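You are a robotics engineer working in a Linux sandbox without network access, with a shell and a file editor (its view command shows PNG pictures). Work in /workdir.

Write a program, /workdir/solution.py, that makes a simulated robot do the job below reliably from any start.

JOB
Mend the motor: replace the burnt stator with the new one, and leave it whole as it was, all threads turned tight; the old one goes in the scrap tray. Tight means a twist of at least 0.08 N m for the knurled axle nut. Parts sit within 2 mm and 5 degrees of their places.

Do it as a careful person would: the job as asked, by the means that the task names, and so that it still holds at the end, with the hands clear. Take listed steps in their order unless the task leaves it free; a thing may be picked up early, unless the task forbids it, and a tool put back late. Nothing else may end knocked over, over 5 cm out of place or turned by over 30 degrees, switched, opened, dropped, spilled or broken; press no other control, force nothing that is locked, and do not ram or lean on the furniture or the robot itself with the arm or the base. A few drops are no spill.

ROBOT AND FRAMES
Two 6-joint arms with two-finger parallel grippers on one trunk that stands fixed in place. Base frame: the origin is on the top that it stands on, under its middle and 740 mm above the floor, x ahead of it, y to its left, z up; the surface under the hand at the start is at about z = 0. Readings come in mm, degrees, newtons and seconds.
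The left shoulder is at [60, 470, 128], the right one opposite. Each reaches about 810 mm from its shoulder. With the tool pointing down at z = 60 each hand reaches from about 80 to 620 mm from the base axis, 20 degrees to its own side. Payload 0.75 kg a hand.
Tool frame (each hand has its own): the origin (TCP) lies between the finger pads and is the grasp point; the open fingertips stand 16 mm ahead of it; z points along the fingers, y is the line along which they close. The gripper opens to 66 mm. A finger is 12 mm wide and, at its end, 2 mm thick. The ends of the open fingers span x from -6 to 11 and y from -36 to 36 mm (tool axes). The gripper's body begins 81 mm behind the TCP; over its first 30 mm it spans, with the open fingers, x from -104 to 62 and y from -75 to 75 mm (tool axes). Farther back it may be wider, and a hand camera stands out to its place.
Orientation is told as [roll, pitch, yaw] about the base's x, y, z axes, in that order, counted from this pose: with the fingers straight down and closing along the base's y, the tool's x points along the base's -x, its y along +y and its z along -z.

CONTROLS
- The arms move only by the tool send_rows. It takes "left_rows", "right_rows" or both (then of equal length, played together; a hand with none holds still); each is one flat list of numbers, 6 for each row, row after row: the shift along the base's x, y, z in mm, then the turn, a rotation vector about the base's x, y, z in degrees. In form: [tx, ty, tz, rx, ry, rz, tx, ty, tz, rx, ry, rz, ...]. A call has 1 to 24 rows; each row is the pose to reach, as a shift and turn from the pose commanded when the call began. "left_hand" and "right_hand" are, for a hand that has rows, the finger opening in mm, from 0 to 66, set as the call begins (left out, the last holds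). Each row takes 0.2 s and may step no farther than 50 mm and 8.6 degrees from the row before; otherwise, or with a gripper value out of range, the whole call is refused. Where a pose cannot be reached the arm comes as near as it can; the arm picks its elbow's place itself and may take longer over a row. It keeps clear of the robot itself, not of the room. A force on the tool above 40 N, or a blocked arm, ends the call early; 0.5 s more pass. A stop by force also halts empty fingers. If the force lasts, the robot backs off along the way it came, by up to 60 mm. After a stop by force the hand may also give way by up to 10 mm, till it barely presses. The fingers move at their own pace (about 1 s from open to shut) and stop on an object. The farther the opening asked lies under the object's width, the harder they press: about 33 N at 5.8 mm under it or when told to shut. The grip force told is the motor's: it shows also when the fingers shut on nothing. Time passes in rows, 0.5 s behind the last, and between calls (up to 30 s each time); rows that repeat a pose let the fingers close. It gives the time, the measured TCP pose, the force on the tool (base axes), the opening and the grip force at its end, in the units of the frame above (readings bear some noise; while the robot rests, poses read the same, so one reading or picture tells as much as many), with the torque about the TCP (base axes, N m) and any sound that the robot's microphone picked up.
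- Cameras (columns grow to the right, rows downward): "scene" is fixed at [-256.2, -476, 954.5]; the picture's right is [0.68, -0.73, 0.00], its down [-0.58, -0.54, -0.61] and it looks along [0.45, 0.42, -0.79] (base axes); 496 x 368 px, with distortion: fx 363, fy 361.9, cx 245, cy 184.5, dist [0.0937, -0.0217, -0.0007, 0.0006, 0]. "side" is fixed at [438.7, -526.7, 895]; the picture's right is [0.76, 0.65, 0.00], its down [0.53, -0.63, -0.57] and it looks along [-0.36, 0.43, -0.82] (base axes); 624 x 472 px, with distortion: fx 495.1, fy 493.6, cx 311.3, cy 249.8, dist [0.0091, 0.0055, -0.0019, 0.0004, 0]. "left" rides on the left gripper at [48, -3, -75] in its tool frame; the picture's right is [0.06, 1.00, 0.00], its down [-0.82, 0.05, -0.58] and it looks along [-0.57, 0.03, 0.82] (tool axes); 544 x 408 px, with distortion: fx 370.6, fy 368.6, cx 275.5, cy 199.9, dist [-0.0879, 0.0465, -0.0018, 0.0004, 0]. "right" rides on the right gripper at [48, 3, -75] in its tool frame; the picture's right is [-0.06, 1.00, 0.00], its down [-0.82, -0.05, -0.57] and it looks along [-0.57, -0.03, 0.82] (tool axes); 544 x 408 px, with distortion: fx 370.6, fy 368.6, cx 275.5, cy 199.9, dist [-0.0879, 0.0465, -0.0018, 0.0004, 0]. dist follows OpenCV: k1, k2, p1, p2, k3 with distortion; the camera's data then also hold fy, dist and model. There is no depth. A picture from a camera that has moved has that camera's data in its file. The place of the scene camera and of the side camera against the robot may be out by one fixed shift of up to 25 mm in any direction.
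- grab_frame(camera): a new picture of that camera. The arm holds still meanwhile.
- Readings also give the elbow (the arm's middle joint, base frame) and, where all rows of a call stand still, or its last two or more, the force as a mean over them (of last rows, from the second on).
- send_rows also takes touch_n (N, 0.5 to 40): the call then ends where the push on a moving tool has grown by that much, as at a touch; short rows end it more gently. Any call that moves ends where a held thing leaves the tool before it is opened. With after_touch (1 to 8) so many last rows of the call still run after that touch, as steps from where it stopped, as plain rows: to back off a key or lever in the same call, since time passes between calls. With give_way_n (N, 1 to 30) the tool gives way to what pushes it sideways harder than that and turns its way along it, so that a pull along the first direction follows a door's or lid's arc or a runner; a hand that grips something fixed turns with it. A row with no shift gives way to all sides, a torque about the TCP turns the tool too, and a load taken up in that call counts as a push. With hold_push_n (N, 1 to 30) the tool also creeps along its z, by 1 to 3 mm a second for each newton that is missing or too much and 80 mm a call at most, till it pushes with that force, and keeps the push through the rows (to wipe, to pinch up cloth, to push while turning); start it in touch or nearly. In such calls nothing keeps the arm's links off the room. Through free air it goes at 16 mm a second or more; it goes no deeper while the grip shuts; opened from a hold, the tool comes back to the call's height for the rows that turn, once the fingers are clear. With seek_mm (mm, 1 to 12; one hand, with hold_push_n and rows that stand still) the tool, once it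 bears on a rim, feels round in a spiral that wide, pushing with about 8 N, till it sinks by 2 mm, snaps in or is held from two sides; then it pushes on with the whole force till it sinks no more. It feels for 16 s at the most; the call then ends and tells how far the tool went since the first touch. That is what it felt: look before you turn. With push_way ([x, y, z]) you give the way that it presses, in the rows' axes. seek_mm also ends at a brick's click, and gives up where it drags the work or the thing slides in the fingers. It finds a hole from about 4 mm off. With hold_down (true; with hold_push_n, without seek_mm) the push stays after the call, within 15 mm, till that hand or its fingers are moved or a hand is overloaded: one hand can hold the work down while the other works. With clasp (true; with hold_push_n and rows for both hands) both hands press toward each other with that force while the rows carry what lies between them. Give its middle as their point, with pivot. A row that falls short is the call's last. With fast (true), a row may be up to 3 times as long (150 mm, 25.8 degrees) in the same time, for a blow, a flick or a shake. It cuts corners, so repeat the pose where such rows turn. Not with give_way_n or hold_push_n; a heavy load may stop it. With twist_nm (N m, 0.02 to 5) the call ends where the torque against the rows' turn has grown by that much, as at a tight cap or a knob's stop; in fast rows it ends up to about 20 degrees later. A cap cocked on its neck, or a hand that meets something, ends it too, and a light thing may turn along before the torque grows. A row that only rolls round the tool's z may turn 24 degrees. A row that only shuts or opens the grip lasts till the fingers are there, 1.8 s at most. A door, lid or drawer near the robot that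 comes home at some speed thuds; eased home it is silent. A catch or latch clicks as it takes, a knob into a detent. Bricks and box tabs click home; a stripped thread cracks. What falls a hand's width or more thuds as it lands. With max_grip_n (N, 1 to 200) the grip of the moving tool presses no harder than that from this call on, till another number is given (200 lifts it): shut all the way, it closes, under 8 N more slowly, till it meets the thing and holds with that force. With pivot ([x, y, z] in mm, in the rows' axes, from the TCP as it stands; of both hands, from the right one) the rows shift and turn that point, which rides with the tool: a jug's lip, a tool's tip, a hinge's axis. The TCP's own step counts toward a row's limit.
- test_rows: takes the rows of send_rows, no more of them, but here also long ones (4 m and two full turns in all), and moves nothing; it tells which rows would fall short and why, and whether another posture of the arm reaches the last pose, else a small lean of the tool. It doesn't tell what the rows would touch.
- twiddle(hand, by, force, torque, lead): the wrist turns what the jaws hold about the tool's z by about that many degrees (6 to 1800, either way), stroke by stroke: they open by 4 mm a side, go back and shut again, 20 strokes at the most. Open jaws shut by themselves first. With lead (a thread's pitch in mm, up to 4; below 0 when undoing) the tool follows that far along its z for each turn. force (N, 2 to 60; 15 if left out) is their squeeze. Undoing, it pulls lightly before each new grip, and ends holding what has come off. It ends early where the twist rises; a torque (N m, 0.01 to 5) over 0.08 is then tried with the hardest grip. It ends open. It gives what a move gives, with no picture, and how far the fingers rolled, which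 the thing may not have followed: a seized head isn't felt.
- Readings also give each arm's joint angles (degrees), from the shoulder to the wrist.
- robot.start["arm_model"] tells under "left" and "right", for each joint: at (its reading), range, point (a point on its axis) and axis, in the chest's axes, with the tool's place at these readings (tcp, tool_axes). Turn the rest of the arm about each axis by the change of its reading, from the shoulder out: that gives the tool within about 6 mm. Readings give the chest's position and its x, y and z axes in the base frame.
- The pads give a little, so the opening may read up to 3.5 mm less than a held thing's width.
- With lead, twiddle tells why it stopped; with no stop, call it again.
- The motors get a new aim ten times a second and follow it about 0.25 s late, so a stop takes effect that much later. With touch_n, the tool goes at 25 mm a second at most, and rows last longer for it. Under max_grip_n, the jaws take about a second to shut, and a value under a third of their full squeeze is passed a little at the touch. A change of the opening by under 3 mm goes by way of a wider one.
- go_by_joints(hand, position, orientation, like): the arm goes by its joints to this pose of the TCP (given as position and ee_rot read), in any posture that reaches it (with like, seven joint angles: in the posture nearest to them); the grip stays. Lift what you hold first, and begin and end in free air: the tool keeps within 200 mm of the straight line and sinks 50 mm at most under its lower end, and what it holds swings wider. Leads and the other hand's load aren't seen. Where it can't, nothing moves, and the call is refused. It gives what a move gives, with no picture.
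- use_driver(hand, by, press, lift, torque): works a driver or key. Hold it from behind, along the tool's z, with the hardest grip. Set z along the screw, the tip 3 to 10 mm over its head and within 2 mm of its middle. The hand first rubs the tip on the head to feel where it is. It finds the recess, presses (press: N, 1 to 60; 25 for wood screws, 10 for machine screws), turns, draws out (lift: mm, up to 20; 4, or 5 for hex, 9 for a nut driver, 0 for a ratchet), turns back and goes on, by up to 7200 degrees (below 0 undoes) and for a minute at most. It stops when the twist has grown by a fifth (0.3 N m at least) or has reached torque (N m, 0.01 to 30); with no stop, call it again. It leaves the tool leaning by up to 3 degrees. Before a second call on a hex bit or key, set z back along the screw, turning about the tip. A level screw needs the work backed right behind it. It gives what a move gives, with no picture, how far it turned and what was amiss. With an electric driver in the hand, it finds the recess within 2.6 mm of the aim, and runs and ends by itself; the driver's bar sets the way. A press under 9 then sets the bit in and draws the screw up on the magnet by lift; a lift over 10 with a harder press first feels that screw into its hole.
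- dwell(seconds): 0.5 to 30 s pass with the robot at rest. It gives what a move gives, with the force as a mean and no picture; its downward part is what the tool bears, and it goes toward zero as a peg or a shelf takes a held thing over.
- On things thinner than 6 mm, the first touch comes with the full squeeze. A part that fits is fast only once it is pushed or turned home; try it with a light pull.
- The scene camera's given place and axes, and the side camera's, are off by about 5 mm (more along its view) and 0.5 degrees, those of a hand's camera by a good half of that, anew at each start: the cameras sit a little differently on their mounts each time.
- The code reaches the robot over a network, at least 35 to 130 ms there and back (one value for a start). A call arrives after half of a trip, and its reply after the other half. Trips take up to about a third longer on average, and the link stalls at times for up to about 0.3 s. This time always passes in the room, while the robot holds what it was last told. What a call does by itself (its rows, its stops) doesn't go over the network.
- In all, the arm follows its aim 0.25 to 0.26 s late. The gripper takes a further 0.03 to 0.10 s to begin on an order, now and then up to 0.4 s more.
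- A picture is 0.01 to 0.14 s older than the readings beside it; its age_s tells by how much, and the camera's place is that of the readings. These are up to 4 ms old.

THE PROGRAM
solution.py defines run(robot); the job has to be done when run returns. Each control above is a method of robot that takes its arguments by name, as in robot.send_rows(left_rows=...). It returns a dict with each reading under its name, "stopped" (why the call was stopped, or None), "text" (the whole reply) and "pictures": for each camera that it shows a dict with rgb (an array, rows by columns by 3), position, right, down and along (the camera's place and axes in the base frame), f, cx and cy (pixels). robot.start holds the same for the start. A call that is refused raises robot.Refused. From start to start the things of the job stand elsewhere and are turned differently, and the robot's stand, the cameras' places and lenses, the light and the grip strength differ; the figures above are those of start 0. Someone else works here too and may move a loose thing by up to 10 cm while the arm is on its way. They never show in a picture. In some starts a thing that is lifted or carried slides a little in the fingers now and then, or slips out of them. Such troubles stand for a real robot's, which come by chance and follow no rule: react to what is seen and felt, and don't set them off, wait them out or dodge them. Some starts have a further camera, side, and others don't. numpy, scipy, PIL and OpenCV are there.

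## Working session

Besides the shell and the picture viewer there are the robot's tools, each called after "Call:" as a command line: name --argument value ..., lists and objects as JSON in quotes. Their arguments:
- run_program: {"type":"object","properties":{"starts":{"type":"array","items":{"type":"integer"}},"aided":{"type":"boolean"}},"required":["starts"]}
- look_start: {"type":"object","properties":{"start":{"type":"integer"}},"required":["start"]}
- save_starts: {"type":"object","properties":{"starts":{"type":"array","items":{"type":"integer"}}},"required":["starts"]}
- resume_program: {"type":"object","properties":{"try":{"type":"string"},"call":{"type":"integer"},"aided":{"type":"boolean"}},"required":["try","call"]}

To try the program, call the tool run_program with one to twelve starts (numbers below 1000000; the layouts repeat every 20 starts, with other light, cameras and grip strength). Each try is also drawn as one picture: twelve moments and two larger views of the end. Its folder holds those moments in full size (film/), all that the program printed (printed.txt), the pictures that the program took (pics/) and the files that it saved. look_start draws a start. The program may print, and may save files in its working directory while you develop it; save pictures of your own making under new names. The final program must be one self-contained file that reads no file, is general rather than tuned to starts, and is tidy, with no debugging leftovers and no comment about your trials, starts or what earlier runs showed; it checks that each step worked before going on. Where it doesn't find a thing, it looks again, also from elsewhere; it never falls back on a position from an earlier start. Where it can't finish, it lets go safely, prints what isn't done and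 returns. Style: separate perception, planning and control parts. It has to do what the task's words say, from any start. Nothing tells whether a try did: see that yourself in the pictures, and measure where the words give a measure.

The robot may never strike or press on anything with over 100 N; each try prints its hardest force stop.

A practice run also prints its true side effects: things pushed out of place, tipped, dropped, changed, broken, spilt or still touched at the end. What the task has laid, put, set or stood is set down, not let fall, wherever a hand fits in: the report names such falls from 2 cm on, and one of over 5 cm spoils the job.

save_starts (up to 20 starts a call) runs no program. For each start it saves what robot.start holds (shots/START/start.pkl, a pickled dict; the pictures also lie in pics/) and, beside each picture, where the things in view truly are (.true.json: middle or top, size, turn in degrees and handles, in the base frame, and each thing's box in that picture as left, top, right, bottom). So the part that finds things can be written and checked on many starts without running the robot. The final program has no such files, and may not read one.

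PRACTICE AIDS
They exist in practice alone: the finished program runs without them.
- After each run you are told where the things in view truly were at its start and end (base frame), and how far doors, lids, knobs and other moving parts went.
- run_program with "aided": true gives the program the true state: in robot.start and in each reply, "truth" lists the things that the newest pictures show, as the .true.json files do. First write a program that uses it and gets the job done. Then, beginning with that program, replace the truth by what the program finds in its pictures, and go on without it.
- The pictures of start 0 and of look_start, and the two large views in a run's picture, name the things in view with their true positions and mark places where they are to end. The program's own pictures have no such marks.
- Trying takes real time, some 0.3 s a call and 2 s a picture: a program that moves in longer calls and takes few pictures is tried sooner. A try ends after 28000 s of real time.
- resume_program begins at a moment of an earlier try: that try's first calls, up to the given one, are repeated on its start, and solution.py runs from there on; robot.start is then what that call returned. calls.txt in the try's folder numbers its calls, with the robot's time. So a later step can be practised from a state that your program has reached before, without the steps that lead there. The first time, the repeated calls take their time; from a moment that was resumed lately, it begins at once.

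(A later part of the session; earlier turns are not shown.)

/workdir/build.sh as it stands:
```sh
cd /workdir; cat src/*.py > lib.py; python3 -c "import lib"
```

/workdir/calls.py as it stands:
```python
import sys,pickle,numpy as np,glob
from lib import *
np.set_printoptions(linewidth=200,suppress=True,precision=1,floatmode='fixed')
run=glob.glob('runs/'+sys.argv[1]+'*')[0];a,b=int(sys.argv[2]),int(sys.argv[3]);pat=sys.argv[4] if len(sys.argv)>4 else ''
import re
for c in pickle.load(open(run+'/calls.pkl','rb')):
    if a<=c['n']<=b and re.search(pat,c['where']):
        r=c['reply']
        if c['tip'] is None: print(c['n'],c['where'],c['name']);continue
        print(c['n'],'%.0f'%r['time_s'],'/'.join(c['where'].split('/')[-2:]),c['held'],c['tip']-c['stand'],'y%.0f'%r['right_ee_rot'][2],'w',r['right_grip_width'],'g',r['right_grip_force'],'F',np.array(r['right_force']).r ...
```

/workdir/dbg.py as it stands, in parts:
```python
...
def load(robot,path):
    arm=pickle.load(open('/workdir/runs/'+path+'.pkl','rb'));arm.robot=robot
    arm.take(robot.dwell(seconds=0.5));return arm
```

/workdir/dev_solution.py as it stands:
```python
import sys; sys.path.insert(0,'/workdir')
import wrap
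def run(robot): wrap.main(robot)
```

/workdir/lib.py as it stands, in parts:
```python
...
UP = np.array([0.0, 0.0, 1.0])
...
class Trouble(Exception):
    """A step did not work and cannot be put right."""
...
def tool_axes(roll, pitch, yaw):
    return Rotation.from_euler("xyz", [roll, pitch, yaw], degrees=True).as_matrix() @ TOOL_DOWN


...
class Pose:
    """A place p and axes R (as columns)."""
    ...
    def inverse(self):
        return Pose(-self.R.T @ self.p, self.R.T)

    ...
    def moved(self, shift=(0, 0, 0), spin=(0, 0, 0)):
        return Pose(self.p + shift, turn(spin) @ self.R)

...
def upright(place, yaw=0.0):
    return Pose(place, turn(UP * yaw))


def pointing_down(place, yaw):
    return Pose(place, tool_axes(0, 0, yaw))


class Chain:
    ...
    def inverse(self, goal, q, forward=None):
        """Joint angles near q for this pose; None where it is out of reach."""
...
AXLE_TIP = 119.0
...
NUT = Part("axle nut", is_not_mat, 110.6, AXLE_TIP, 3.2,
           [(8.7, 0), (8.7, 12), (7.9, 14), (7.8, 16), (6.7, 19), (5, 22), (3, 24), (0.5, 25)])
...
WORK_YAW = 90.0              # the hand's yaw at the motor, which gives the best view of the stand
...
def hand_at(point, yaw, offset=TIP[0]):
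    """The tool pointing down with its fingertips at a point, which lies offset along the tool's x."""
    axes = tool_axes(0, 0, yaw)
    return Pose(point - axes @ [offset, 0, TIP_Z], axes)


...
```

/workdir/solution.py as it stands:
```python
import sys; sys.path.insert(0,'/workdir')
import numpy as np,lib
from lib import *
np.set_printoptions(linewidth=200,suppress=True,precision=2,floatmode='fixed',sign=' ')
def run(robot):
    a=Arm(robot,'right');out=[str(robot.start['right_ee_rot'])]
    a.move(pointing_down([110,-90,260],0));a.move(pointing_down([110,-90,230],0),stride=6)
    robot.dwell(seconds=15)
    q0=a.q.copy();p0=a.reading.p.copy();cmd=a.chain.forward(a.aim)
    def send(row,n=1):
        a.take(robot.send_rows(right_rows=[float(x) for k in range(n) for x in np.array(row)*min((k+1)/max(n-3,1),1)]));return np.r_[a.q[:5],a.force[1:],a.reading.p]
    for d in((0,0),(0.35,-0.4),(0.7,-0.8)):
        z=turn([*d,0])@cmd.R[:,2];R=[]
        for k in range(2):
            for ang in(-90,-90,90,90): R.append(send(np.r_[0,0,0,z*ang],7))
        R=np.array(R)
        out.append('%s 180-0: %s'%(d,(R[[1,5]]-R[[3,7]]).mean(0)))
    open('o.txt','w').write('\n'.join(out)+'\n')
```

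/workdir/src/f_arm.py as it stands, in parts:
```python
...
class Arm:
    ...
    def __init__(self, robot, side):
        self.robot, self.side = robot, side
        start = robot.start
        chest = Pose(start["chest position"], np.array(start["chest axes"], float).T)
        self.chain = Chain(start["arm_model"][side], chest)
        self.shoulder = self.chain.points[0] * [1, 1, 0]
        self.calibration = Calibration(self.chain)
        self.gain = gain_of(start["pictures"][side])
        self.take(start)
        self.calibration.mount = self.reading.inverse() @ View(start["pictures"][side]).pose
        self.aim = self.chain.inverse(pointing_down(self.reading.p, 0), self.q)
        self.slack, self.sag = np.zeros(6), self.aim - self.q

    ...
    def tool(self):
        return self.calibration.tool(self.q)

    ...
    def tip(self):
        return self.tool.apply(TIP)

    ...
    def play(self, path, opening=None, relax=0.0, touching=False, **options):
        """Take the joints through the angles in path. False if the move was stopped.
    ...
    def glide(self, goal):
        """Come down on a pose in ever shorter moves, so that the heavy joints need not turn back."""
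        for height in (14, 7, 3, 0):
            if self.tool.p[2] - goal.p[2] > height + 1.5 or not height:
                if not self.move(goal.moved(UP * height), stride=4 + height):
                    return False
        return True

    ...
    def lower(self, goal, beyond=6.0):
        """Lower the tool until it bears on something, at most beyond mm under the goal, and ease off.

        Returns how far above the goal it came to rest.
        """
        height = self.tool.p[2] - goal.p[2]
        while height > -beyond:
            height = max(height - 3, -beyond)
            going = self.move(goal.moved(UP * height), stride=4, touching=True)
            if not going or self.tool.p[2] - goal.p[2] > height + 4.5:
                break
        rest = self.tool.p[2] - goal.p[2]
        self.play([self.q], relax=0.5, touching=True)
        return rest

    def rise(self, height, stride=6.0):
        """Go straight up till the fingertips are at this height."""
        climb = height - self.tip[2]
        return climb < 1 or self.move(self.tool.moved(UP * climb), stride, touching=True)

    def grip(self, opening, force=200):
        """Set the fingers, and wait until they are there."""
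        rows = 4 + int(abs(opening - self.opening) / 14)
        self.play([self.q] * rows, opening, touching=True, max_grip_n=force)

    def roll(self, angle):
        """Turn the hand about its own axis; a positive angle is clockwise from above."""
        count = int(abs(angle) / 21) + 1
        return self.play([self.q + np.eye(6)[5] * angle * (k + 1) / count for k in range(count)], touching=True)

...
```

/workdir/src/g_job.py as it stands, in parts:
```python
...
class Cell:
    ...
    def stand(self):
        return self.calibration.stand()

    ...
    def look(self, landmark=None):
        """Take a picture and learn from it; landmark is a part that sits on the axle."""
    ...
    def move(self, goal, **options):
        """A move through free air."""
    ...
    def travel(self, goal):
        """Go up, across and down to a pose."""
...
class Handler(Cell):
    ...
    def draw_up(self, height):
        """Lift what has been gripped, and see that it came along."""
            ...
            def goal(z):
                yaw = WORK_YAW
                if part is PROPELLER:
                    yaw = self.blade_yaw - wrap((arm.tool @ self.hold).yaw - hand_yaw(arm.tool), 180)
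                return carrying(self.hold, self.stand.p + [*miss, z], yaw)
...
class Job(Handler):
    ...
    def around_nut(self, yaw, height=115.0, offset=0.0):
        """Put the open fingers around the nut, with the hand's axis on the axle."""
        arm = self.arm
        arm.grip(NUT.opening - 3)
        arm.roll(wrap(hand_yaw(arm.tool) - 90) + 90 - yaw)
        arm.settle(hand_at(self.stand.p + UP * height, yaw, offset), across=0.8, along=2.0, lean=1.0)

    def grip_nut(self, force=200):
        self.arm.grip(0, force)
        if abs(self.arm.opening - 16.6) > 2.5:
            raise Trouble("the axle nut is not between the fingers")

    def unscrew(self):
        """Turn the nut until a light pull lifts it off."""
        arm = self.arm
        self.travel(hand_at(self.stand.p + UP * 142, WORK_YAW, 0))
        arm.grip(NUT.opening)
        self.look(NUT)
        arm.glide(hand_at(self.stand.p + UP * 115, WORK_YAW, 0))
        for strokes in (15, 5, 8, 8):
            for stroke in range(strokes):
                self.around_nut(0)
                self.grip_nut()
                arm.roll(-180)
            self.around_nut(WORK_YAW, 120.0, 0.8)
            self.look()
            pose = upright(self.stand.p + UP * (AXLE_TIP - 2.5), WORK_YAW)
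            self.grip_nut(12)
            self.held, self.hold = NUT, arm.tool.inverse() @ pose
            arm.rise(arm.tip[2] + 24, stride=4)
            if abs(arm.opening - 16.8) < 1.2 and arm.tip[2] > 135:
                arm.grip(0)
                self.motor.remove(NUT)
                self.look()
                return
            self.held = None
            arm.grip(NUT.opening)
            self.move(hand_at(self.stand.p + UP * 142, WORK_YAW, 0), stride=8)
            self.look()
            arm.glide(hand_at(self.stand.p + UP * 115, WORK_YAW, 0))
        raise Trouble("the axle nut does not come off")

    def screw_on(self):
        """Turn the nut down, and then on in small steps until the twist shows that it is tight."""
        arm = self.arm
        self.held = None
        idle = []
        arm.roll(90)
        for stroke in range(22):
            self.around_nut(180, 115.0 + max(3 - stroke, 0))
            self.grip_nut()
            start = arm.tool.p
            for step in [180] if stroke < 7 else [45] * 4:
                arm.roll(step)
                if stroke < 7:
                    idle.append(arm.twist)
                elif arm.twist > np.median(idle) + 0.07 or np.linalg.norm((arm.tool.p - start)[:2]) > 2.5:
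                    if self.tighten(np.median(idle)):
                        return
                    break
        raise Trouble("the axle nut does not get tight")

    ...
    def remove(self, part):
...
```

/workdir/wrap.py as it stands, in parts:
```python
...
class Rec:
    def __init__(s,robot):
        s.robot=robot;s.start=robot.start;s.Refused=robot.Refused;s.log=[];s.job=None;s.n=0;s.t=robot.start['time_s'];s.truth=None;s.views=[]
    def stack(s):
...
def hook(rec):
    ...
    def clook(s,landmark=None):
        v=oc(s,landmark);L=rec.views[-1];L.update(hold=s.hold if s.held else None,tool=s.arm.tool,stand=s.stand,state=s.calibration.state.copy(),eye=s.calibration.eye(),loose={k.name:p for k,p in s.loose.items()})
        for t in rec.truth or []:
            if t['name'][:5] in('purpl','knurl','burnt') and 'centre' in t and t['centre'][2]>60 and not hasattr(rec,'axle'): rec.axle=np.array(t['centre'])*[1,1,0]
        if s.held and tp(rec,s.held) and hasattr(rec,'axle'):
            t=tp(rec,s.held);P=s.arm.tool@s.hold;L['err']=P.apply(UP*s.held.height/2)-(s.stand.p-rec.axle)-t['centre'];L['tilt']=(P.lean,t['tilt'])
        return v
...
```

```bash
cd /workdir && python3 - <<'E'
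import pickle
print([ (pickle.load(open('shots/%d/start.pkl'%s,'rb'))['right_ee_rot'],pickle.load(open('shots/%d/start.pkl'%s,'rb'))['left_ee_rot']) for s in range(20)])
import re
p='src/f_arm.py';s=open(p).read()
s=s.replace("""        self.aim = self.chain.inverse(pointing_down(self.reading.p, 0), self.q)
""","""        # The hand starts pointing down, with a command that leans against its sag.
        command = Pose(self.reading.p, tool_axes(*-np.array(start[side + "_ee_rot"])))
        self.aim = self.chain.inverse(command, self.q)
""")
s=s.replace("""        rest = self.tool.p[2] - goal.p[2]
        self.play([self.q], relax=0.5, touching=True)
        return rest
""","""        rest = self.tool.p[2] - goal.p[2]
        self.ease()
        return rest

    def ease(self, share=0.5):
        \"\"\"Stop pushing or pulling, and stay.\"\"\"
        self.play([self.q], relax=share, touching=True)
""")
open(p,'w').write(s)
p='src/g_job.py';s=open(p).read()
a=s.index("    def unscrew(self):");b=s.index("    def screw_on(self):")
s=s[:a]+'''    def unscrew(self):
        """Turn the nut, half a turn at a time, until a light pull lifts it off."""
        arm = self.arm
        self.travel(hand_at(self.stand.p + UP * 142, WORK_YAW, 0))
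        arm.grip(NUT.opening)
        self.look(NUT)
        arm.glide(hand_at(self.stand.p + UP * 115, WORK_YAW, 0))
        for stroke in range(30):
            self.around_nut(0, min(114.5 + 0.4 * stroke, 119.5))
            self.grip_nut()
            arm.ease(1.0)
            start = arm.tool
            arm.roll(-180)
            arm.move(start.moved(UP * 7, UP * 180), touching=True)
            print('rise', stroke, round(arm.tool.p[2] - start.p[2], 1), arm.force)
            if arm.tool.p[2] - start.p[2] > 3.5:
                arm.rise(arm.tip[2] + 8, stride=4)
            if arm.tool.p[2] - start.p[2] > 9:
                self.held, self.hold = NUT, start.inverse() @ upright(self.stand.p + UP * (AXLE_TIP - 2.7))
                self.motor.remove(NUT)
                self.draw_up(142)
                return
            arm.ease(1.0)
        raise Trouble("the axle nut does not come off")

'''+s[b:]
open(p,'w').write(s)
E
sh build.sh; cp dev_solution.py solution.py
```

```text
[([-0.2, 0.1, 0.0], [0.0, 0.5, 0.0]), ([-0.3, 0.4, 0.1], [0.2, 0.3, 0.2]), ([-0.1, 0.3, 0.1], [0.1, 0.6, -0.1]), ([-0.2, 0.3, -0.3], [0.0, 0.5, 0.0]), ([-0.4, 0.4, 0.1], [0.1, 0.6, 0.1]), ([-0.4, 0.3, 0.1], [0.1, 0.5, -0.1]), ([-0.1, 0.4, 0.2], [-0.1, 0.5, -0.2]), ([-0.2, 0.3, 0.0], [0.1, 0.4, 0.0]), ([-0.1, 0.4, 0.1], [0.0, 0.4, -0.1]), ([-0.2, 0.3, 0.1], [-0.1, 0.6, -0.1]), ([-0.5, 0.4, 0.1], [0.8, 0.4, 0.0]), ([-0.1, 0.3, 0.1], [0.0, 0.6, -0.2]), ([-0.2, 0.2, -0.1], [0.0, 0.4, -0.1]), ([-0.3, 0.4, 0.1], [0.1, 0.3, 0.1]), ([-0.2, 0.5, 0.1], [0.0, 0.5, -0.1]), ([-0.2, 0.6, 0.1], [-0.1, 0.6, -0.1]), ([0.0, 0.3, 0.1], [-0.1, 0.6, -0.1]), ([-0.1, 0.2, 0.1], [0.1, 0.4, 0.1]), ([-0.4, 0.4, 0.1], [0.2, 0.6, 0.1]), ([-0.1, 0.3, 0.2], [0.1, 0.3, 0.1])]
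```

```bash
cd /workdir && python3 - <<'E'
p='src/g_job.py';s=open(p).read()
s=s.replace("""            start = arm.tool
            arm.roll(-180)
            arm.move(start.moved(UP * 7, UP * 180), touching=True)
            print('rise', stroke, round(arm.tool.p[2] - start.p[2], 1), arm.force)
            if arm.tool.p[2] - start.p[2] > 3.5:
                arm.rise(arm.tip[2] + 8, stride=4)
            if arm.tool.p[2] - start.p[2] > 9:
""","""            start, height = arm.tool, arm.tip[2]
            arm.roll(-180)
            arm.rise(height + 7)
            print('rise', stroke, round(arm.tip[2] - height, 1), arm.force)
            if arm.tip[2] > height + 3.5:
                arm.rise(arm.tip[2] + 8, stride=4)
            if arm.tip[2] > height + 9:
""")
open(p,'w').write(s)
E
sh build.sh
```

```text
(no output)
```

Call:
run_program --starts '[31]' --aided true

```text
start 31: the program crashed; ended at 214 s after 156 calls; force stops 0; side effects: mend nut is still touched; picture: runs/022_start31/film.png
truly, at the start (base frame, mm): new stator middle [195.0, -160.0, 10.0], turned -29.0 degrees; purple motor bell middle [108.0, -20.0, 80.0], turned -90.0 degrees; long white propeller middle [108.0, -20.0, 98.0], turned -90.0 degrees; red thrust bearing middle [108.0, -20.0, 107.0], turned -90.0 degrees; knurled axle nut middle [108.0, -20.0, 124.0], turned -90.0 degrees; scrap tray top [73.0, -202.0, 4.0], turned 26.0 degrees; duct tape middle [483.0, 410.0, 24.0], turned -60.0 degrees; scrap tray middle [73.0, -202.0, 12.0], turned 26.0 degrees; leaflet middle [416.0, -23.0, 133.0], turned -82.0 degrees; ruler middle [513.0, -430.0, 2.0], turned -84.0 degrees
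truly, at the end (base frame, mm): new stator middle [195.0, -160.0, 10.0], turned -29.0 degrees; purple motor bell middle [108.0, -20.0, 80.0], turned -90.0 degrees; long white propeller middle [108.0, -20.0, 98.0], turned -90.0 degrees; red thrust bearing middle [108.0, -20.0, 107.0], turned -90.0 degrees; knurled axle nut middle [107.0, -18.0, 151.0], turned 60.0 degrees; burnt stator middle [108.0, -20.0, 76.0], turned -90.0 degrees; scrap tray top [73.0, -202.0, 4.0], turned 26.0 degrees; scrap tray middle [73.0, -202.0, 12.0], turned 26.0 degrees; leaflet middle [416.0, -23.0, 133.0], turned -82.0 degrees; duct tape middle [483.0, 410.0, 24.0], turned -60.0 degrees
survey  n38 t46
rise 0 2.3 [ -0.9  -6.5 -20.3]
rise 1 0.8 [ -0.1  -6.3 -19. ]
rise 2 0.7 [  0.7  -6.7 -20. ]
rise 3 0.4 [  1.5   8.2 -13.8]
rise 4 0.5 [ -0.5  -2.  -20.6]
rise 5 1.8 [ -0.3  -7.3 -21.7]
rise 6 3.9 [  0.4  -4.4 -19.1]
rise 7 0.4 [  1.2   1.1 -16. ]
rise 8 0.5 [  0.1  -2.4 -18.6]
rise 9 0.4 [  0.    1.4 -16.6]
rise 10 1.4 [ -0.9  -6.5 -19.8]
rise 11 0.3 [ -2.    2.4 -18. ]
rise 12 5.8 [ 0.2  1.1 -6. ]
END n156 t214 pics 13 cpu 6
Traceback (most recent call last):
  File "solution.py", line 3, in run
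    def run(robot): wrap.main(robot)
                    ~~~~~~~~~^^^^^^^
  File "/workdir/wrap.py", line 70, in main
    try: (body or lib.run)(rec)
         ~~~~~~~~~~~~~~~~~^^^^^
  File "/workdir/lib.py", line 1499, in run
    step()
    ~~~~^^
  File "/workdir/lib.py", line 1474, in carry_out
    self.remove(part)
    ~~~~~~~~~~~^^^^^^
  File "/workdir/lib.py", line 1450, in remove
    self.unscrew()
    ~~~~~~~~~~~~^^
  File "/workdir/wrap.py", line 48, in g
    r=f(s,*a,**k);j=rec.job
  File "/workdir/lib.py", line 1409, in unscrew
    self.draw_up(142)
    ~~~~~~~~~~~~^^^^^
  File "/workdir/lib.py", line 1230, in draw_up
    self.look()
    ~~~~~~~~~^^
  File "/workdir/wrap.py", line 42, in clook
    t=tp(rec,s.held);P=s.arm.tool@s.hold;L['err']=P.apply(UP*s.held.height/2)-(s.stand.p-rec.axle)-t['centre'];L['tilt']=(P.lean,t['tilt'])
                                                                               ~~~~~~~~~^~~~~~~~~
TypeError: unsupported operand type(s) for -: 'float' and 'function'
```

```bash
cd /workdir && sed -i "s/not hasattr(rec,'axle')/rec.axle is None/; s/hasattr(rec,'axle')/rec.axle is not None/; s/s.views=\[\]/s.views=[];s.axle=None/" wrap.py && python3 calls.py 022 43 160
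```

```text
43 52 glide/move  [ -1.1  -1.4 123.7] y89 w 31.2 g 0.1 F [ 1 11  2] T -0.03 
44 53 glide/move  [  2.6  -3.0 115.8] y90 w 31.2 g 0.0 F [-1  2  5] T -0.05 
45 54 glide/move  [  1.7  -3.1 111.9] y89 w 31.2 g 0.0 F [ 1 -2  3] T 0.04 
46 55 around_nut/grip  [  1.4  -2.1 111.2] y89 w 28.3 g 0.1 F [1 2 4] T 0.03 
47 57 around_nut/roll  [ -2.3  -1.4 108.9] y-1 w 28.3 g 0.0 F [0 0 3] T 0.03 
48 58 around_nut/settle  [ -2.8  -0.2 111.0] y-1 w 28.3 g 0.0 F [ 2 13  0] T 0.03 
49 59 around_nut/settle  [ -2.4   0.3 114.7] y-1 w 28.3 g 0.1 F [ 1 14  0] T 0.03 
50 61 grip_nut/grip  [ -2.1  -0.7 115.1] y-1 w 16.7 g 30.5 F [0 6 0] T -0.01 
51 62 unscrew/ease  [ -2.1  -0.7 115.1] y-1 w 16.7 g 29.7 F [ 0 -7 -4] T 0.0 
52 64 unscrew/roll  [  2.2  -0.3 115.9] y179 w 16.5 g 30.3 F [ 1 -2  1] T 0.01 
53 65 rise/move  [  2.3  -0.3 117.4] y179 w 16.5 g 30.2 F [ -1  -6 -20] T 0.0 
54 66 unscrew/ease  [  2.4  -0.3 117.3] y179 w 16.5 g 29.6 F [ 1  0 -1] T 0.02 
55 67 around_nut/grip  [  2.6   1.1 117.3] y179 w 28.1 g 0.1 F [0 6 2] T 0.03 
56 70 around_nut/roll  [ -3.3   0.4 117.5] y-0 w 28.1 g 0.0 F [-1 -4 -3] T -0.01 
57 71 around_nut/settle  [ -3.3   0.2 116.2] y-1 w 28.1 g 0.0 F [0 8 4] T 0.0 
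58 73 grip_nut/grip  [ -3.4  -0.8 114.6] y-1 w 16.0 g 30.1 F [0 6 4] T 0.0 
59 74 unscrew/ease  [ -3.4  -0.8 114.6] y-1 w 16.0 g 30.0 F [1 0 0] T 0.02 
60 76 unscrew/roll  [  3.2  -0.2 114.7] y179 w 16.0 g 29.9 F [1 9 8] T 0.04 
61 77 rise/move  [  2.7  -0.3 115.4] y179 w 16.3 g 30.6 F [  0  -6 -19] T 0.01 
62 78 unscrew/ease  [  2.8  -0.2 115.4] y179 w 16.3 g 29.6 F [2 9 8] T 0.0 
63 80 around_nut/grip  [  1.9   0.7 115.4] y179 w 28.2 g 0.1 F [0 5 2] T 0.01 
64 82 around_nut/roll  [ -3.1  -0.2 115.4] y-0 w 28.2 g 0.0 F [-1 -8 -3] T -0.02 
65 84 grip_nut/grip  [ -3.2  -0.6 116.7] y-0 w 16.1 g 29.9 F [-1 -6  0] T 0.0 
66 85 unscrew/ease  [ -3.2  -0.6 116.7] y-0 w 16.1 g 30.4 F [ 0 -3  0] T 0.05 
67 87 unscrew/roll  [  3.1  -0.2 117.0] y179 w 16.1 g 29.7 F [2 4 2] T -0.02 
68 88 rise/move  [  3.0  -0.1 117.4] y179 w 16.1 g 30.1 F [  1  -7 -20] T 0.01 
69 89 unscrew/ease  [  3.1  -0.1 117.4] y179 w 16.1 g 29.8 F [1 6 4] T 0.03 
70 90 around_nut/grip  [  3.1   1.2 117.4] y179 w 28.2 g 0.0 F [1 6 2] T 0.02 
71 93 around_nut/roll  [ -2.6  -0.6 116.5] y-0 w 28.2 g 0.1 F [-1 -6 -4] T 0.01 
72 95 grip_nut/grip  [ -2.6  -0.8 117.0] y-1 w 16.1 g 30.0 F [ 0 -6 -1] T 0.01 
73 96 unscrew/ease  [ -2.6  -0.8 117.0] y-1 w 16.1 g 30.1 F [ 0 -6  0] T 0.02 
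74 98 unscrew/roll  [  2.5  -0.2 117.3] y179 w 16.3 g 29.9 F [ 2 11  7] T -0.01 
75 99 rise/move  [  2.3  -0.2 117.4] y179 w 16.3 g 29.9 F [  2   8 -14] T 0.0 
76 100 unscrew/ease  [  2.5  -0.2 117.2] y179 w 16.3 g 31.1 F [ 2 11  9] T 0.04 
77 101 around_nut/grip  [  2.5   2.0 116.4] y179 w 28.3 g 0.0 F [2 8 4] T 0.02 
78 104 around_nut/roll  [ -2.4   2.6 117.0] y0 w 28.3 g 0.1 F [-2 -8 -4] T -0.02 
79 105 around_nut/settle  [ -2.7   0.9 115.4] y-1 w 28.3 g 0.1 F [ -2 -14  -4] T 0.0 
80 106 around_nut/settle  [ -2.7  -0.8 115.4] y-0 w 28.3 g 0.0 F [-2 -9 -4] T 0.01 
81 108 grip_nut/grip  [ -2.7  -0.8 115.4] y-0 w 16.2 g 29.9 F [-1 -4  0] T -0.01 
82 108 unscrew/ease  [ -2.7  -0.8 115.4] y-0 w 16.2 g 29.6 F [-1 -4 -3] T -0.02 
83 111 unscrew/roll  [  2.4  -0.3 115.7] y180 w 16.2 g 30.1 F [2 6 4] T 0.04 
84 112 rise/move  [  2.3  -0.3 115.8] y180 w 16.2 g 30.0 F [  0  -2 -21] T -0.01 
85 112 unscrew/ease  [  2.5  -0.3 115.7] y180 w 16.2 g 30.8 F [2 9 3] T 0.05 
86 114 around_nut/grip  [  2.5   0.6 116.0] y180 w 28.3 g 0.2 F [1 7 2] T 0.03 
87 117 around_nut/roll  [ -3.1  -0.1 117.5] y-0 w 28.3 g 0.0 F [-1 -4  0] T 0.02 
88 119 grip_nut/grip  [ -2.9  -0.6 117.7] y-1 w 16.2 g 30.2 F [ 0 -6  0] T 0.0 
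89 119 unscrew/ease  [ -2.9  -0.6 117.7] y-1 w 16.2 g 30.1 F [1 0 0] T 0.01 
90 122 unscrew/roll  [  2.9  -0.5 117.8] y179 w 16.2 g 30.1 F [0 0 0] T -0.02 
91 123 rise/move  [  2.6  -0.1 119.4] y179 w 16.2 g 30.1 F [  0  -7 -22] T -0.01 
92 124 unscrew/ease  [  2.7  -0.1 119.4] y179 w 16.2 g 29.8 F [ 2 12  5] T 0.03 
93 125 around_nut/grip  [  2.6  -0.3 119.5] y179 w 28.1 g 0.1 F [ 1 -1 -3] T 0.05 
94 127 around_nut/roll  [ -2.8  -1.7 120.2] y-0 w 28.1 g 0.2 F [-1 -7 -2] T 0.0 
95 128 around_nut/settle  [ -2.6   0.4 115.8] y-1 w 28.1 g 0.0 F [ 0 -5  2] T 0.02 
96 130 grip_nut/grip  [ -2.5  -0.8 115.0] y-1 w 16.4 g 29.9 F [ 1 -1  9] T -0.02 
97 131 unscrew/ease  [ -2.6  -0.8 115.0] y-1 w 16.4 g 30.1 F [ 2  1 -1] T 0.04 
98 134 unscrew/roll  [  2.6  -0.3 115.3] y179 w 16.2 g 29.6 F [1 6 5] T 0.0 
99 134 rise/move  [  2.5  -0.4 118.9] y179 w 16.5 g 30.7 F [  0  -4 -19] T 0.0 
100 136 rise/move  [  2.5  -0.2 121.3] y179 w 16.5 g 29.8 F [ -1  -6 -21] T 0.03 
101 137 unscrew/ease  [  2.6  -0.3 121.2] y179 w 16.5 g 29.9 F [2 7 2] T 0.04 
102 139 around_nut/grip  [  2.6  -0.0 121.4] y179 w 28.0 g 0.1 F [ 0 -8 -2] T 0.02 
103 142 around_nut/roll  [ -3.2  -0.3 122.4] y-0 w 28.0 g 0.0 F [0 1 0] T 0.07 
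104 142 around_nut/settle  [ -2.4  -0.4 119.2] y-1 w 28.0 g 0.1 F [0 5 5] T 0.02 
105 144 grip_nut/grip  [ -2.0  -0.7 117.3] y-1 w 16.2 g 29.5 F [1 4 3] T 0.03 
106 145 unscrew/ease  [ -2.0  -0.7 117.3] y-1 w 16.2 g 30.0 F [1 5 4] T 0.01 
107 147 unscrew/roll  [  1.6  -0.1 117.5] y179 w 16.2 g 29.8 F [-1  4 10] T 0.0 
108 148 rise/move  [  1.4  -0.1 117.6] y179 w 16.2 g 30.0 F [  1   1 -16] T -0.03 
109 149 unscrew/ease  [  1.6  -0.2 117.5] y179 w 16.2 g 30.2 F [ 2 11  7] T 0.06 
110 150 around_nut/grip  [  1.4   1.5 117.6] y179 w 28.5 g 0.0 F [1 2 1] T 0.04 
111 153 around_nut/roll  [ -3.6   2.9 118.8] y-0 w 28.5 g 0.0 F [-1 -8 -2] T -0.02 
112 154 around_nut/settle  [ -3.1   1.4 115.3] y-1 w 28.5 g 0.0 F [ -2 -13  -3] T -0.01 
113 155 around_nut/settle  [ -2.3  -1.1 115.6] y-1 w 28.5 g 0.0 F [-2 -8 -4] T -0.07 
114 156 around_nut/settle  [ -3.1   0.4 120.8] y-1 w 28.5 g 0.1 F [ 0 -4 -2] T -0.02 
115 156 around_nut/settle  [ -2.6   0.7 119.5] y-1 w 28.5 g 0.1 F [0 8 2] T -0.03 
116 158 grip_nut/grip  [ -2.9  -0.6 119.0] y-1 w 16.2 g 30.1 F [0 0 4] T 0.0 
117 159 unscrew/ease  [ -2.9  -0.6 119.0] y-1 w 16.2 g 29.9 F [-1 -3 -2] T 0.02 
118 161 unscrew/roll  [  2.5  -0.1 119.4] y179 w 16.6 g 30.0 F [0 0 2] T -0.02 
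119 162 rise/move  [  2.3  -0.1 119.5] y180 w 16.6 g 30.3 F [  0  -2 -19] T -0.01 
120 163 unscrew/ease  [  2.5  -0.1 119.5] y180 w 16.6 g 30.1 F [ 1 11  8] T 0.02 
121 164 around_nut/grip  [  1.6   0.2 119.4] y180 w 28.5 g 0.0 F [0 1 0] T -0.01 
122 167 around_nut/roll  [ -2.5  -0.6 119.2] y-0 w 28.5 g 0.0 F [-1 -8 -2] T -0.03 
123 169 grip_nut/grip  [ -2.4  -0.7 119.3] y-1 w 16.4 g 30.0 F [ 0 -7  0] T -0.03 
124 170 unscrew/ease  [ -2.4  -0.7 119.3] y-1 w 16.4 g 29.7 F [ 0 -2  0] T -0.06 
125 172 unscrew/roll  [  2.2  -0.1 119.5] y179 w 16.7 g 29.7 F [0 7 8] T 0.04 
126 173 rise/move  [  2.0  -0.1 119.6] y179 w 16.4 g 30.5 F [  0   1 -17] T 0.03 
127 174 unscrew/ease  [  2.1  -0.0 119.5] y179 w 16.4 g 30.5 F [ 0 11  7] T 0.04 
128 175 around_nut/grip  [  2.1   0.4 119.3] y179 w 28.6 g 0.0 F [2 7 2] T 0.03 
129 178 around_nut/roll  [ -3.0  -0.2 118.9] y-0 w 28.6 g 0.1 F [-1 -6 -4] T -0.03 
130 180 grip_nut/grip  [ -3.0  -0.8 119.0] y-1 w 16.3 g 30.1 F [ 0 -9 -1] T -0.01 
131 181 unscrew/ease  [ -3.0  -0.8 119.0] y-1 w 16.3 g 30.0 F [-1  3  3] T 0.03 
132 183 unscrew/roll  [  3.0  -0.1 119.4] y179 w 16.3 g 29.6 F [2 6 8] T -0.03 
133 184 rise/move  [  2.9  -0.3 120.4] y179 w 16.4 g 29.8 F [ -1  -6 -20] T -0.01 
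134 185 unscrew/ease  [  3.0  -0.3 120.4] y179 w 16.1 g 30.1 F [1 9 9] T 0.02 
135 186 around_nut/grip  [  1.8   0.9 120.4] y179 w 28.1 g 0.2 F [0 2 0] T -0.01 
136 189 around_nut/roll  [ -3.7   0.2 119.4] y-0 w 28.1 g 0.1 F [ 0 -8 -4] T -0.03 
137 190 around_nut/settle  [ -3.4   0.9 116.1] y-1 w 28.1 g 0.0 F [ -1 -14  -3] T -0.01 
138 190 around_nut/settle  [ -3.6   0.6 120.3] y-1 w 28.1 g 0.0 F [ -1 -11  -3] T -0.01 
139 191 around_nut/settle  [ -1.9   0.0 120.8] y-1 w 28.1 g 0.1 F [-1  0  0] T -0.02 
140 193 grip_nut/grip  [ -1.7  -0.8 120.7] y-1 w 16.5 g 30.1 F [-1 -1  1] T -0.05 
141 194 unscrew/ease  [ -1.7  -0.8 120.7] y-1 w 16.5 g 29.8 F [-2 -2 -6] T -0.07 
142 197 unscrew/roll  [  1.4  -0.2 120.8] y179 w 16.5 g 30.6 F [-1  9  6] T -0.02 
143 198 rise/move  [  1.3  -0.2 121.0] y179 w 16.5 g 29.7 F [ -2   2 -18] T -0.02 
144 198 unscrew/ease  [  1.4  -0.2 120.9] y179 w 16.5 g 29.9 F [0 7 3] T 0.05 
145 201 around_nut/grip  [  1.8  -0.1 120.9] y179 w 28.5 g 0.0 F [ 0 -2 -2] T 0.01 
146 204 around_nut/roll  [ -2.3  -1.8 121.6] y-0 w 28.5 g 0.1 F [ -1 -10  -4] T -0.02 
147 204 around_nut/settle  [ -0.6  -0.3 121.8] y-1 w 28.5 g 0.1 F [1 1 4] T 0.04 
148 205 around_nut/settle  [ -1.4  -0.3 118.3] y-0 w 28.5 g 0.1 F [-1 -2  2] T 0.03 
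149 206 around_nut/settle  [ -3.0  -0.4 117.4] y-0 w 28.5 g 0.0 F [-2 -8 -2] T -0.02 
150 208 grip_nut/grip  [ -3.1  -0.6 117.4] y-0 w 16.3 g 30.1 F [ 0 -7 -1] T -0.03 
151 208 unscrew/ease  [ -3.1  -0.6 117.5] y-0 w 16.3 g 29.3 F [  0 -11  -5] T -0.01 
152 211 unscrew/roll  [  2.7  -0.1 117.5] y180 w 16.3 g 30.1 F [0 1 1] T 0.02 
153 212 rise/move  [  1.5   0.1 123.3] y180 w 16.3 g 30.1 F [ 0  1 -6] T 0.0 
154 213 rise/move  [  1.5   1.2 129.1] y180 w 16.3 g 30.7 F [ 0  0 -6] T 0.0 
155 214 rise/move axle n [  1.3   2.4 139.8] y180 w 16.3 g 29.9 F [ 0  0 -7] T 0.0 
156 unscrew/draw_up/look/look grab_frame
```

```bash
cd /workdir && python3 - <<'E'
p='src/g_job.py';s=open(p).read()
s=s.replace("""            arm.rise(height + 7)
            print('rise', stroke, round(arm.tip[2] - height, 1), arm.force)
            if arm.tip[2] > height + 3.5:
""","""            arm.rise(height + 6)
            if arm.tip[2] > height + 2.5 and arm.force[2] > -12:
""")
s=s.replace("if arm.tip[2] > height + 9:","if arm.tip[2] > height + 8:")
open(p,'w').write(s)
E
sh build.sh
```

```text
(no output)
```

Call:
run_program --starts '[31]' --aided true

```text
start 31: the program ran to its end; ended at 767 s after 644 calls; force stops 0; side effects: none; picture: runs/023_start31/film.png
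truly, at the start (base frame, mm): new stator middle [195.0, -160.0, 10.0], turned -29.0 degrees; purple motor bell middle [108.0, -20.0, 80.0], turned -90.0 degrees; long white propeller middle [108.0, -20.0, 98.0], turned -90.0 degrees; red thrust bearing middle [108.0, -20.0, 107.0], turned -90.0 degrees; knurled axle nut middle [108.0, -20.0, 124.0], turned -90.0 degrees; scrap tray top [73.0, -202.0, 4.0], turned 26.0 degrees; duct tape middle [483.0, 410.0, 24.0], turned -60.0 degrees; scrap tray middle [73.0, -202.0, 12.0], turned 26.0 degrees; leaflet middle [416.0, -23.0, 133.0], turned -82.0 degrees; ruler middle [513.0, -430.0, 2.0], turned -84.0 degrees
truly, at the end (base frame, mm): new stator middle [108.0, -20.0, 76.0], turned -14.0 degrees; purple motor bell middle [108.0, -20.0, 80.0], turned -50.0 degrees; long white propeller middle [108.0, -20.0, 98.0], turned -90.0 degrees; red thrust bearing middle [108.0, -20.0, 107.0], turned -114.0 degrees; knurled axle nut middle [108.0, -20.0, 124.0], turned -20.0 degrees; burnt stator middle [73.0, -196.0, 14.0], turned -90.0 degrees; scrap tray top [74.0, -200.0, 4.0], turned 26.0 degrees; scrap tray middle [74.0, -200.0, 12.0], turned 26.0 degrees; leaflet middle [416.0, -23.0, 133.0], turned -82.0 degrees; duct tape middle [483.0, 410.0, 24.0], turned -60.0 degrees
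survey  n36 t45
unscrew  n167 t220 hold [-0.5  0.  18.7] lean 2.3 err [-0.2  0.2 -1. ] tilt [2.4 1. ] w 16.4
   lower rest -2.8 off [ 0.3 -1.5] F [ 2.3  2.  12.4]
park  n184 t239
take_off thrust bearing n199 t256 hold [ 2.5 -0.1 18.6] lean 0.4 err [-0.   0.5 -2. ] tilt [0.8 0. ] w 16.9
   lower rest -4.7 off [0.6 0.5] F [ 3.8 -6.2  5. ]
park  n216 t275
take_off propeller n229 t292 hold [ 1.9  0.  19. ] lean 0.1 err [-0.6  1.2 -2.4] tilt [0.3 0. ] w 14.8
   lower rest -0.7 off [-1.2 -1.6] F [-0.8 -4.1  1.8]
park  n246 t308
take_off bell n263 t328 hold [ 2.8  0.1 26.7] lean 0.3 err [-0.7  1.  -1.8] tilt [1. 1.] w 36.4
   lower rest -2.7 off [ 1.6 -0.6] F [1.4 2.3 6.3]
park  n281 t347
done: take the motor apart
take_off burnt stator n295 t366 hold [ 2.7 -0.1 24.1] lean 0.2 err [-0.5  1.  -1.7] tilt [0.5 0. ] w 30.0
   lower rest -0.3 off [ 0.  -4.7] F [-0.1 -8.1  4.9]
scrap  n311 t384
done: scrap the burnt stator
pick_up new stator n330 t403 hold [ 0.8  0.  23.1] lean 0.7 err [-1.4  0.2 -1.1] tilt [0.3 0. ] w 29.8
   lower rest 1.1 off [ 0.1 -1.5] F [ -0.8 -10.5  -0.5]
put_on  n354 t426 hold [ 0.8  0.  23.1] lean 0.7 err [-0.8  1.8 -0.4] tilt [0.2 0. ] w 29.5
the new stator was not seen on its seat
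done: fit the new stator
pick_up bell n381 t456 hold [ 1.2  0.  23.4] lean 0.7 err [-2.1 -0.6 -0.3] tilt [0.6 0. ] w 36.6
   lower rest -3.7 off [ 0.1 -0.6] F [-1.7  0.   4. ]
put_on  n407 t480 hold [ 1.3  0.  23.3] lean 0.6 err [-0.5  0.4 -1.5] tilt [0.2 0. ] w 36.3
pick_up propeller n430 t505 hold [ 4.  -0.1 18.1] lean 0.1 err [-0.2 -0.1 -0.4] tilt [1. 1.] w 14.9
   lower rest 22.7 off [-1.  -2.3] F [-0.8 -6.4 -5.1]
   lower rest -1.2 off [ 0.1 -0.4] F [-0.5 -1.4  1.1]
put_on  n469 t538 hold [ 4.  -0.  17.9] lean 0.3 err [-0.3  0.6 -1.6] tilt [0.3 0. ] w 14.9
pick_up thrust bearing n490 t562 hold [ 3.4 -0.1 15.6] lean 0.1 err [ 0.6  1.3 -2.7] tilt [0.3 1. ] w 16.6
   lower rest -2.5 off [ 0.3 -0.2] F [ 0.3 11.8  9. ]
put_on  n509 t579 hold [ 3.7 -0.1 15.3] lean 0.5 err [-0.8  0.2 -1.7] tilt [0.7 1. ] w 16.6
pick_up axle nut n535 t606 hold [ 0.6  0.  18.3] lean 2.9 err [-1.9  0.8 -1.8] tilt [3.7 1. ] w 16.2
   lower rest -3.9 off [0.1 0.6] F [ -1.9 -12.8  -1.6]
put_on  n550 t620 hold [ 1.2 -0.  17.1] lean 1.2 err [-0.1  1.4 -2.7] tilt [0.7 2. ] w 16.4
done: put the motor together
twist on the axle nut: 0.17 N m
screw_on  n641 t761
done: tighten the axle nut
END n644 t767 pics 77 cpu 25
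```

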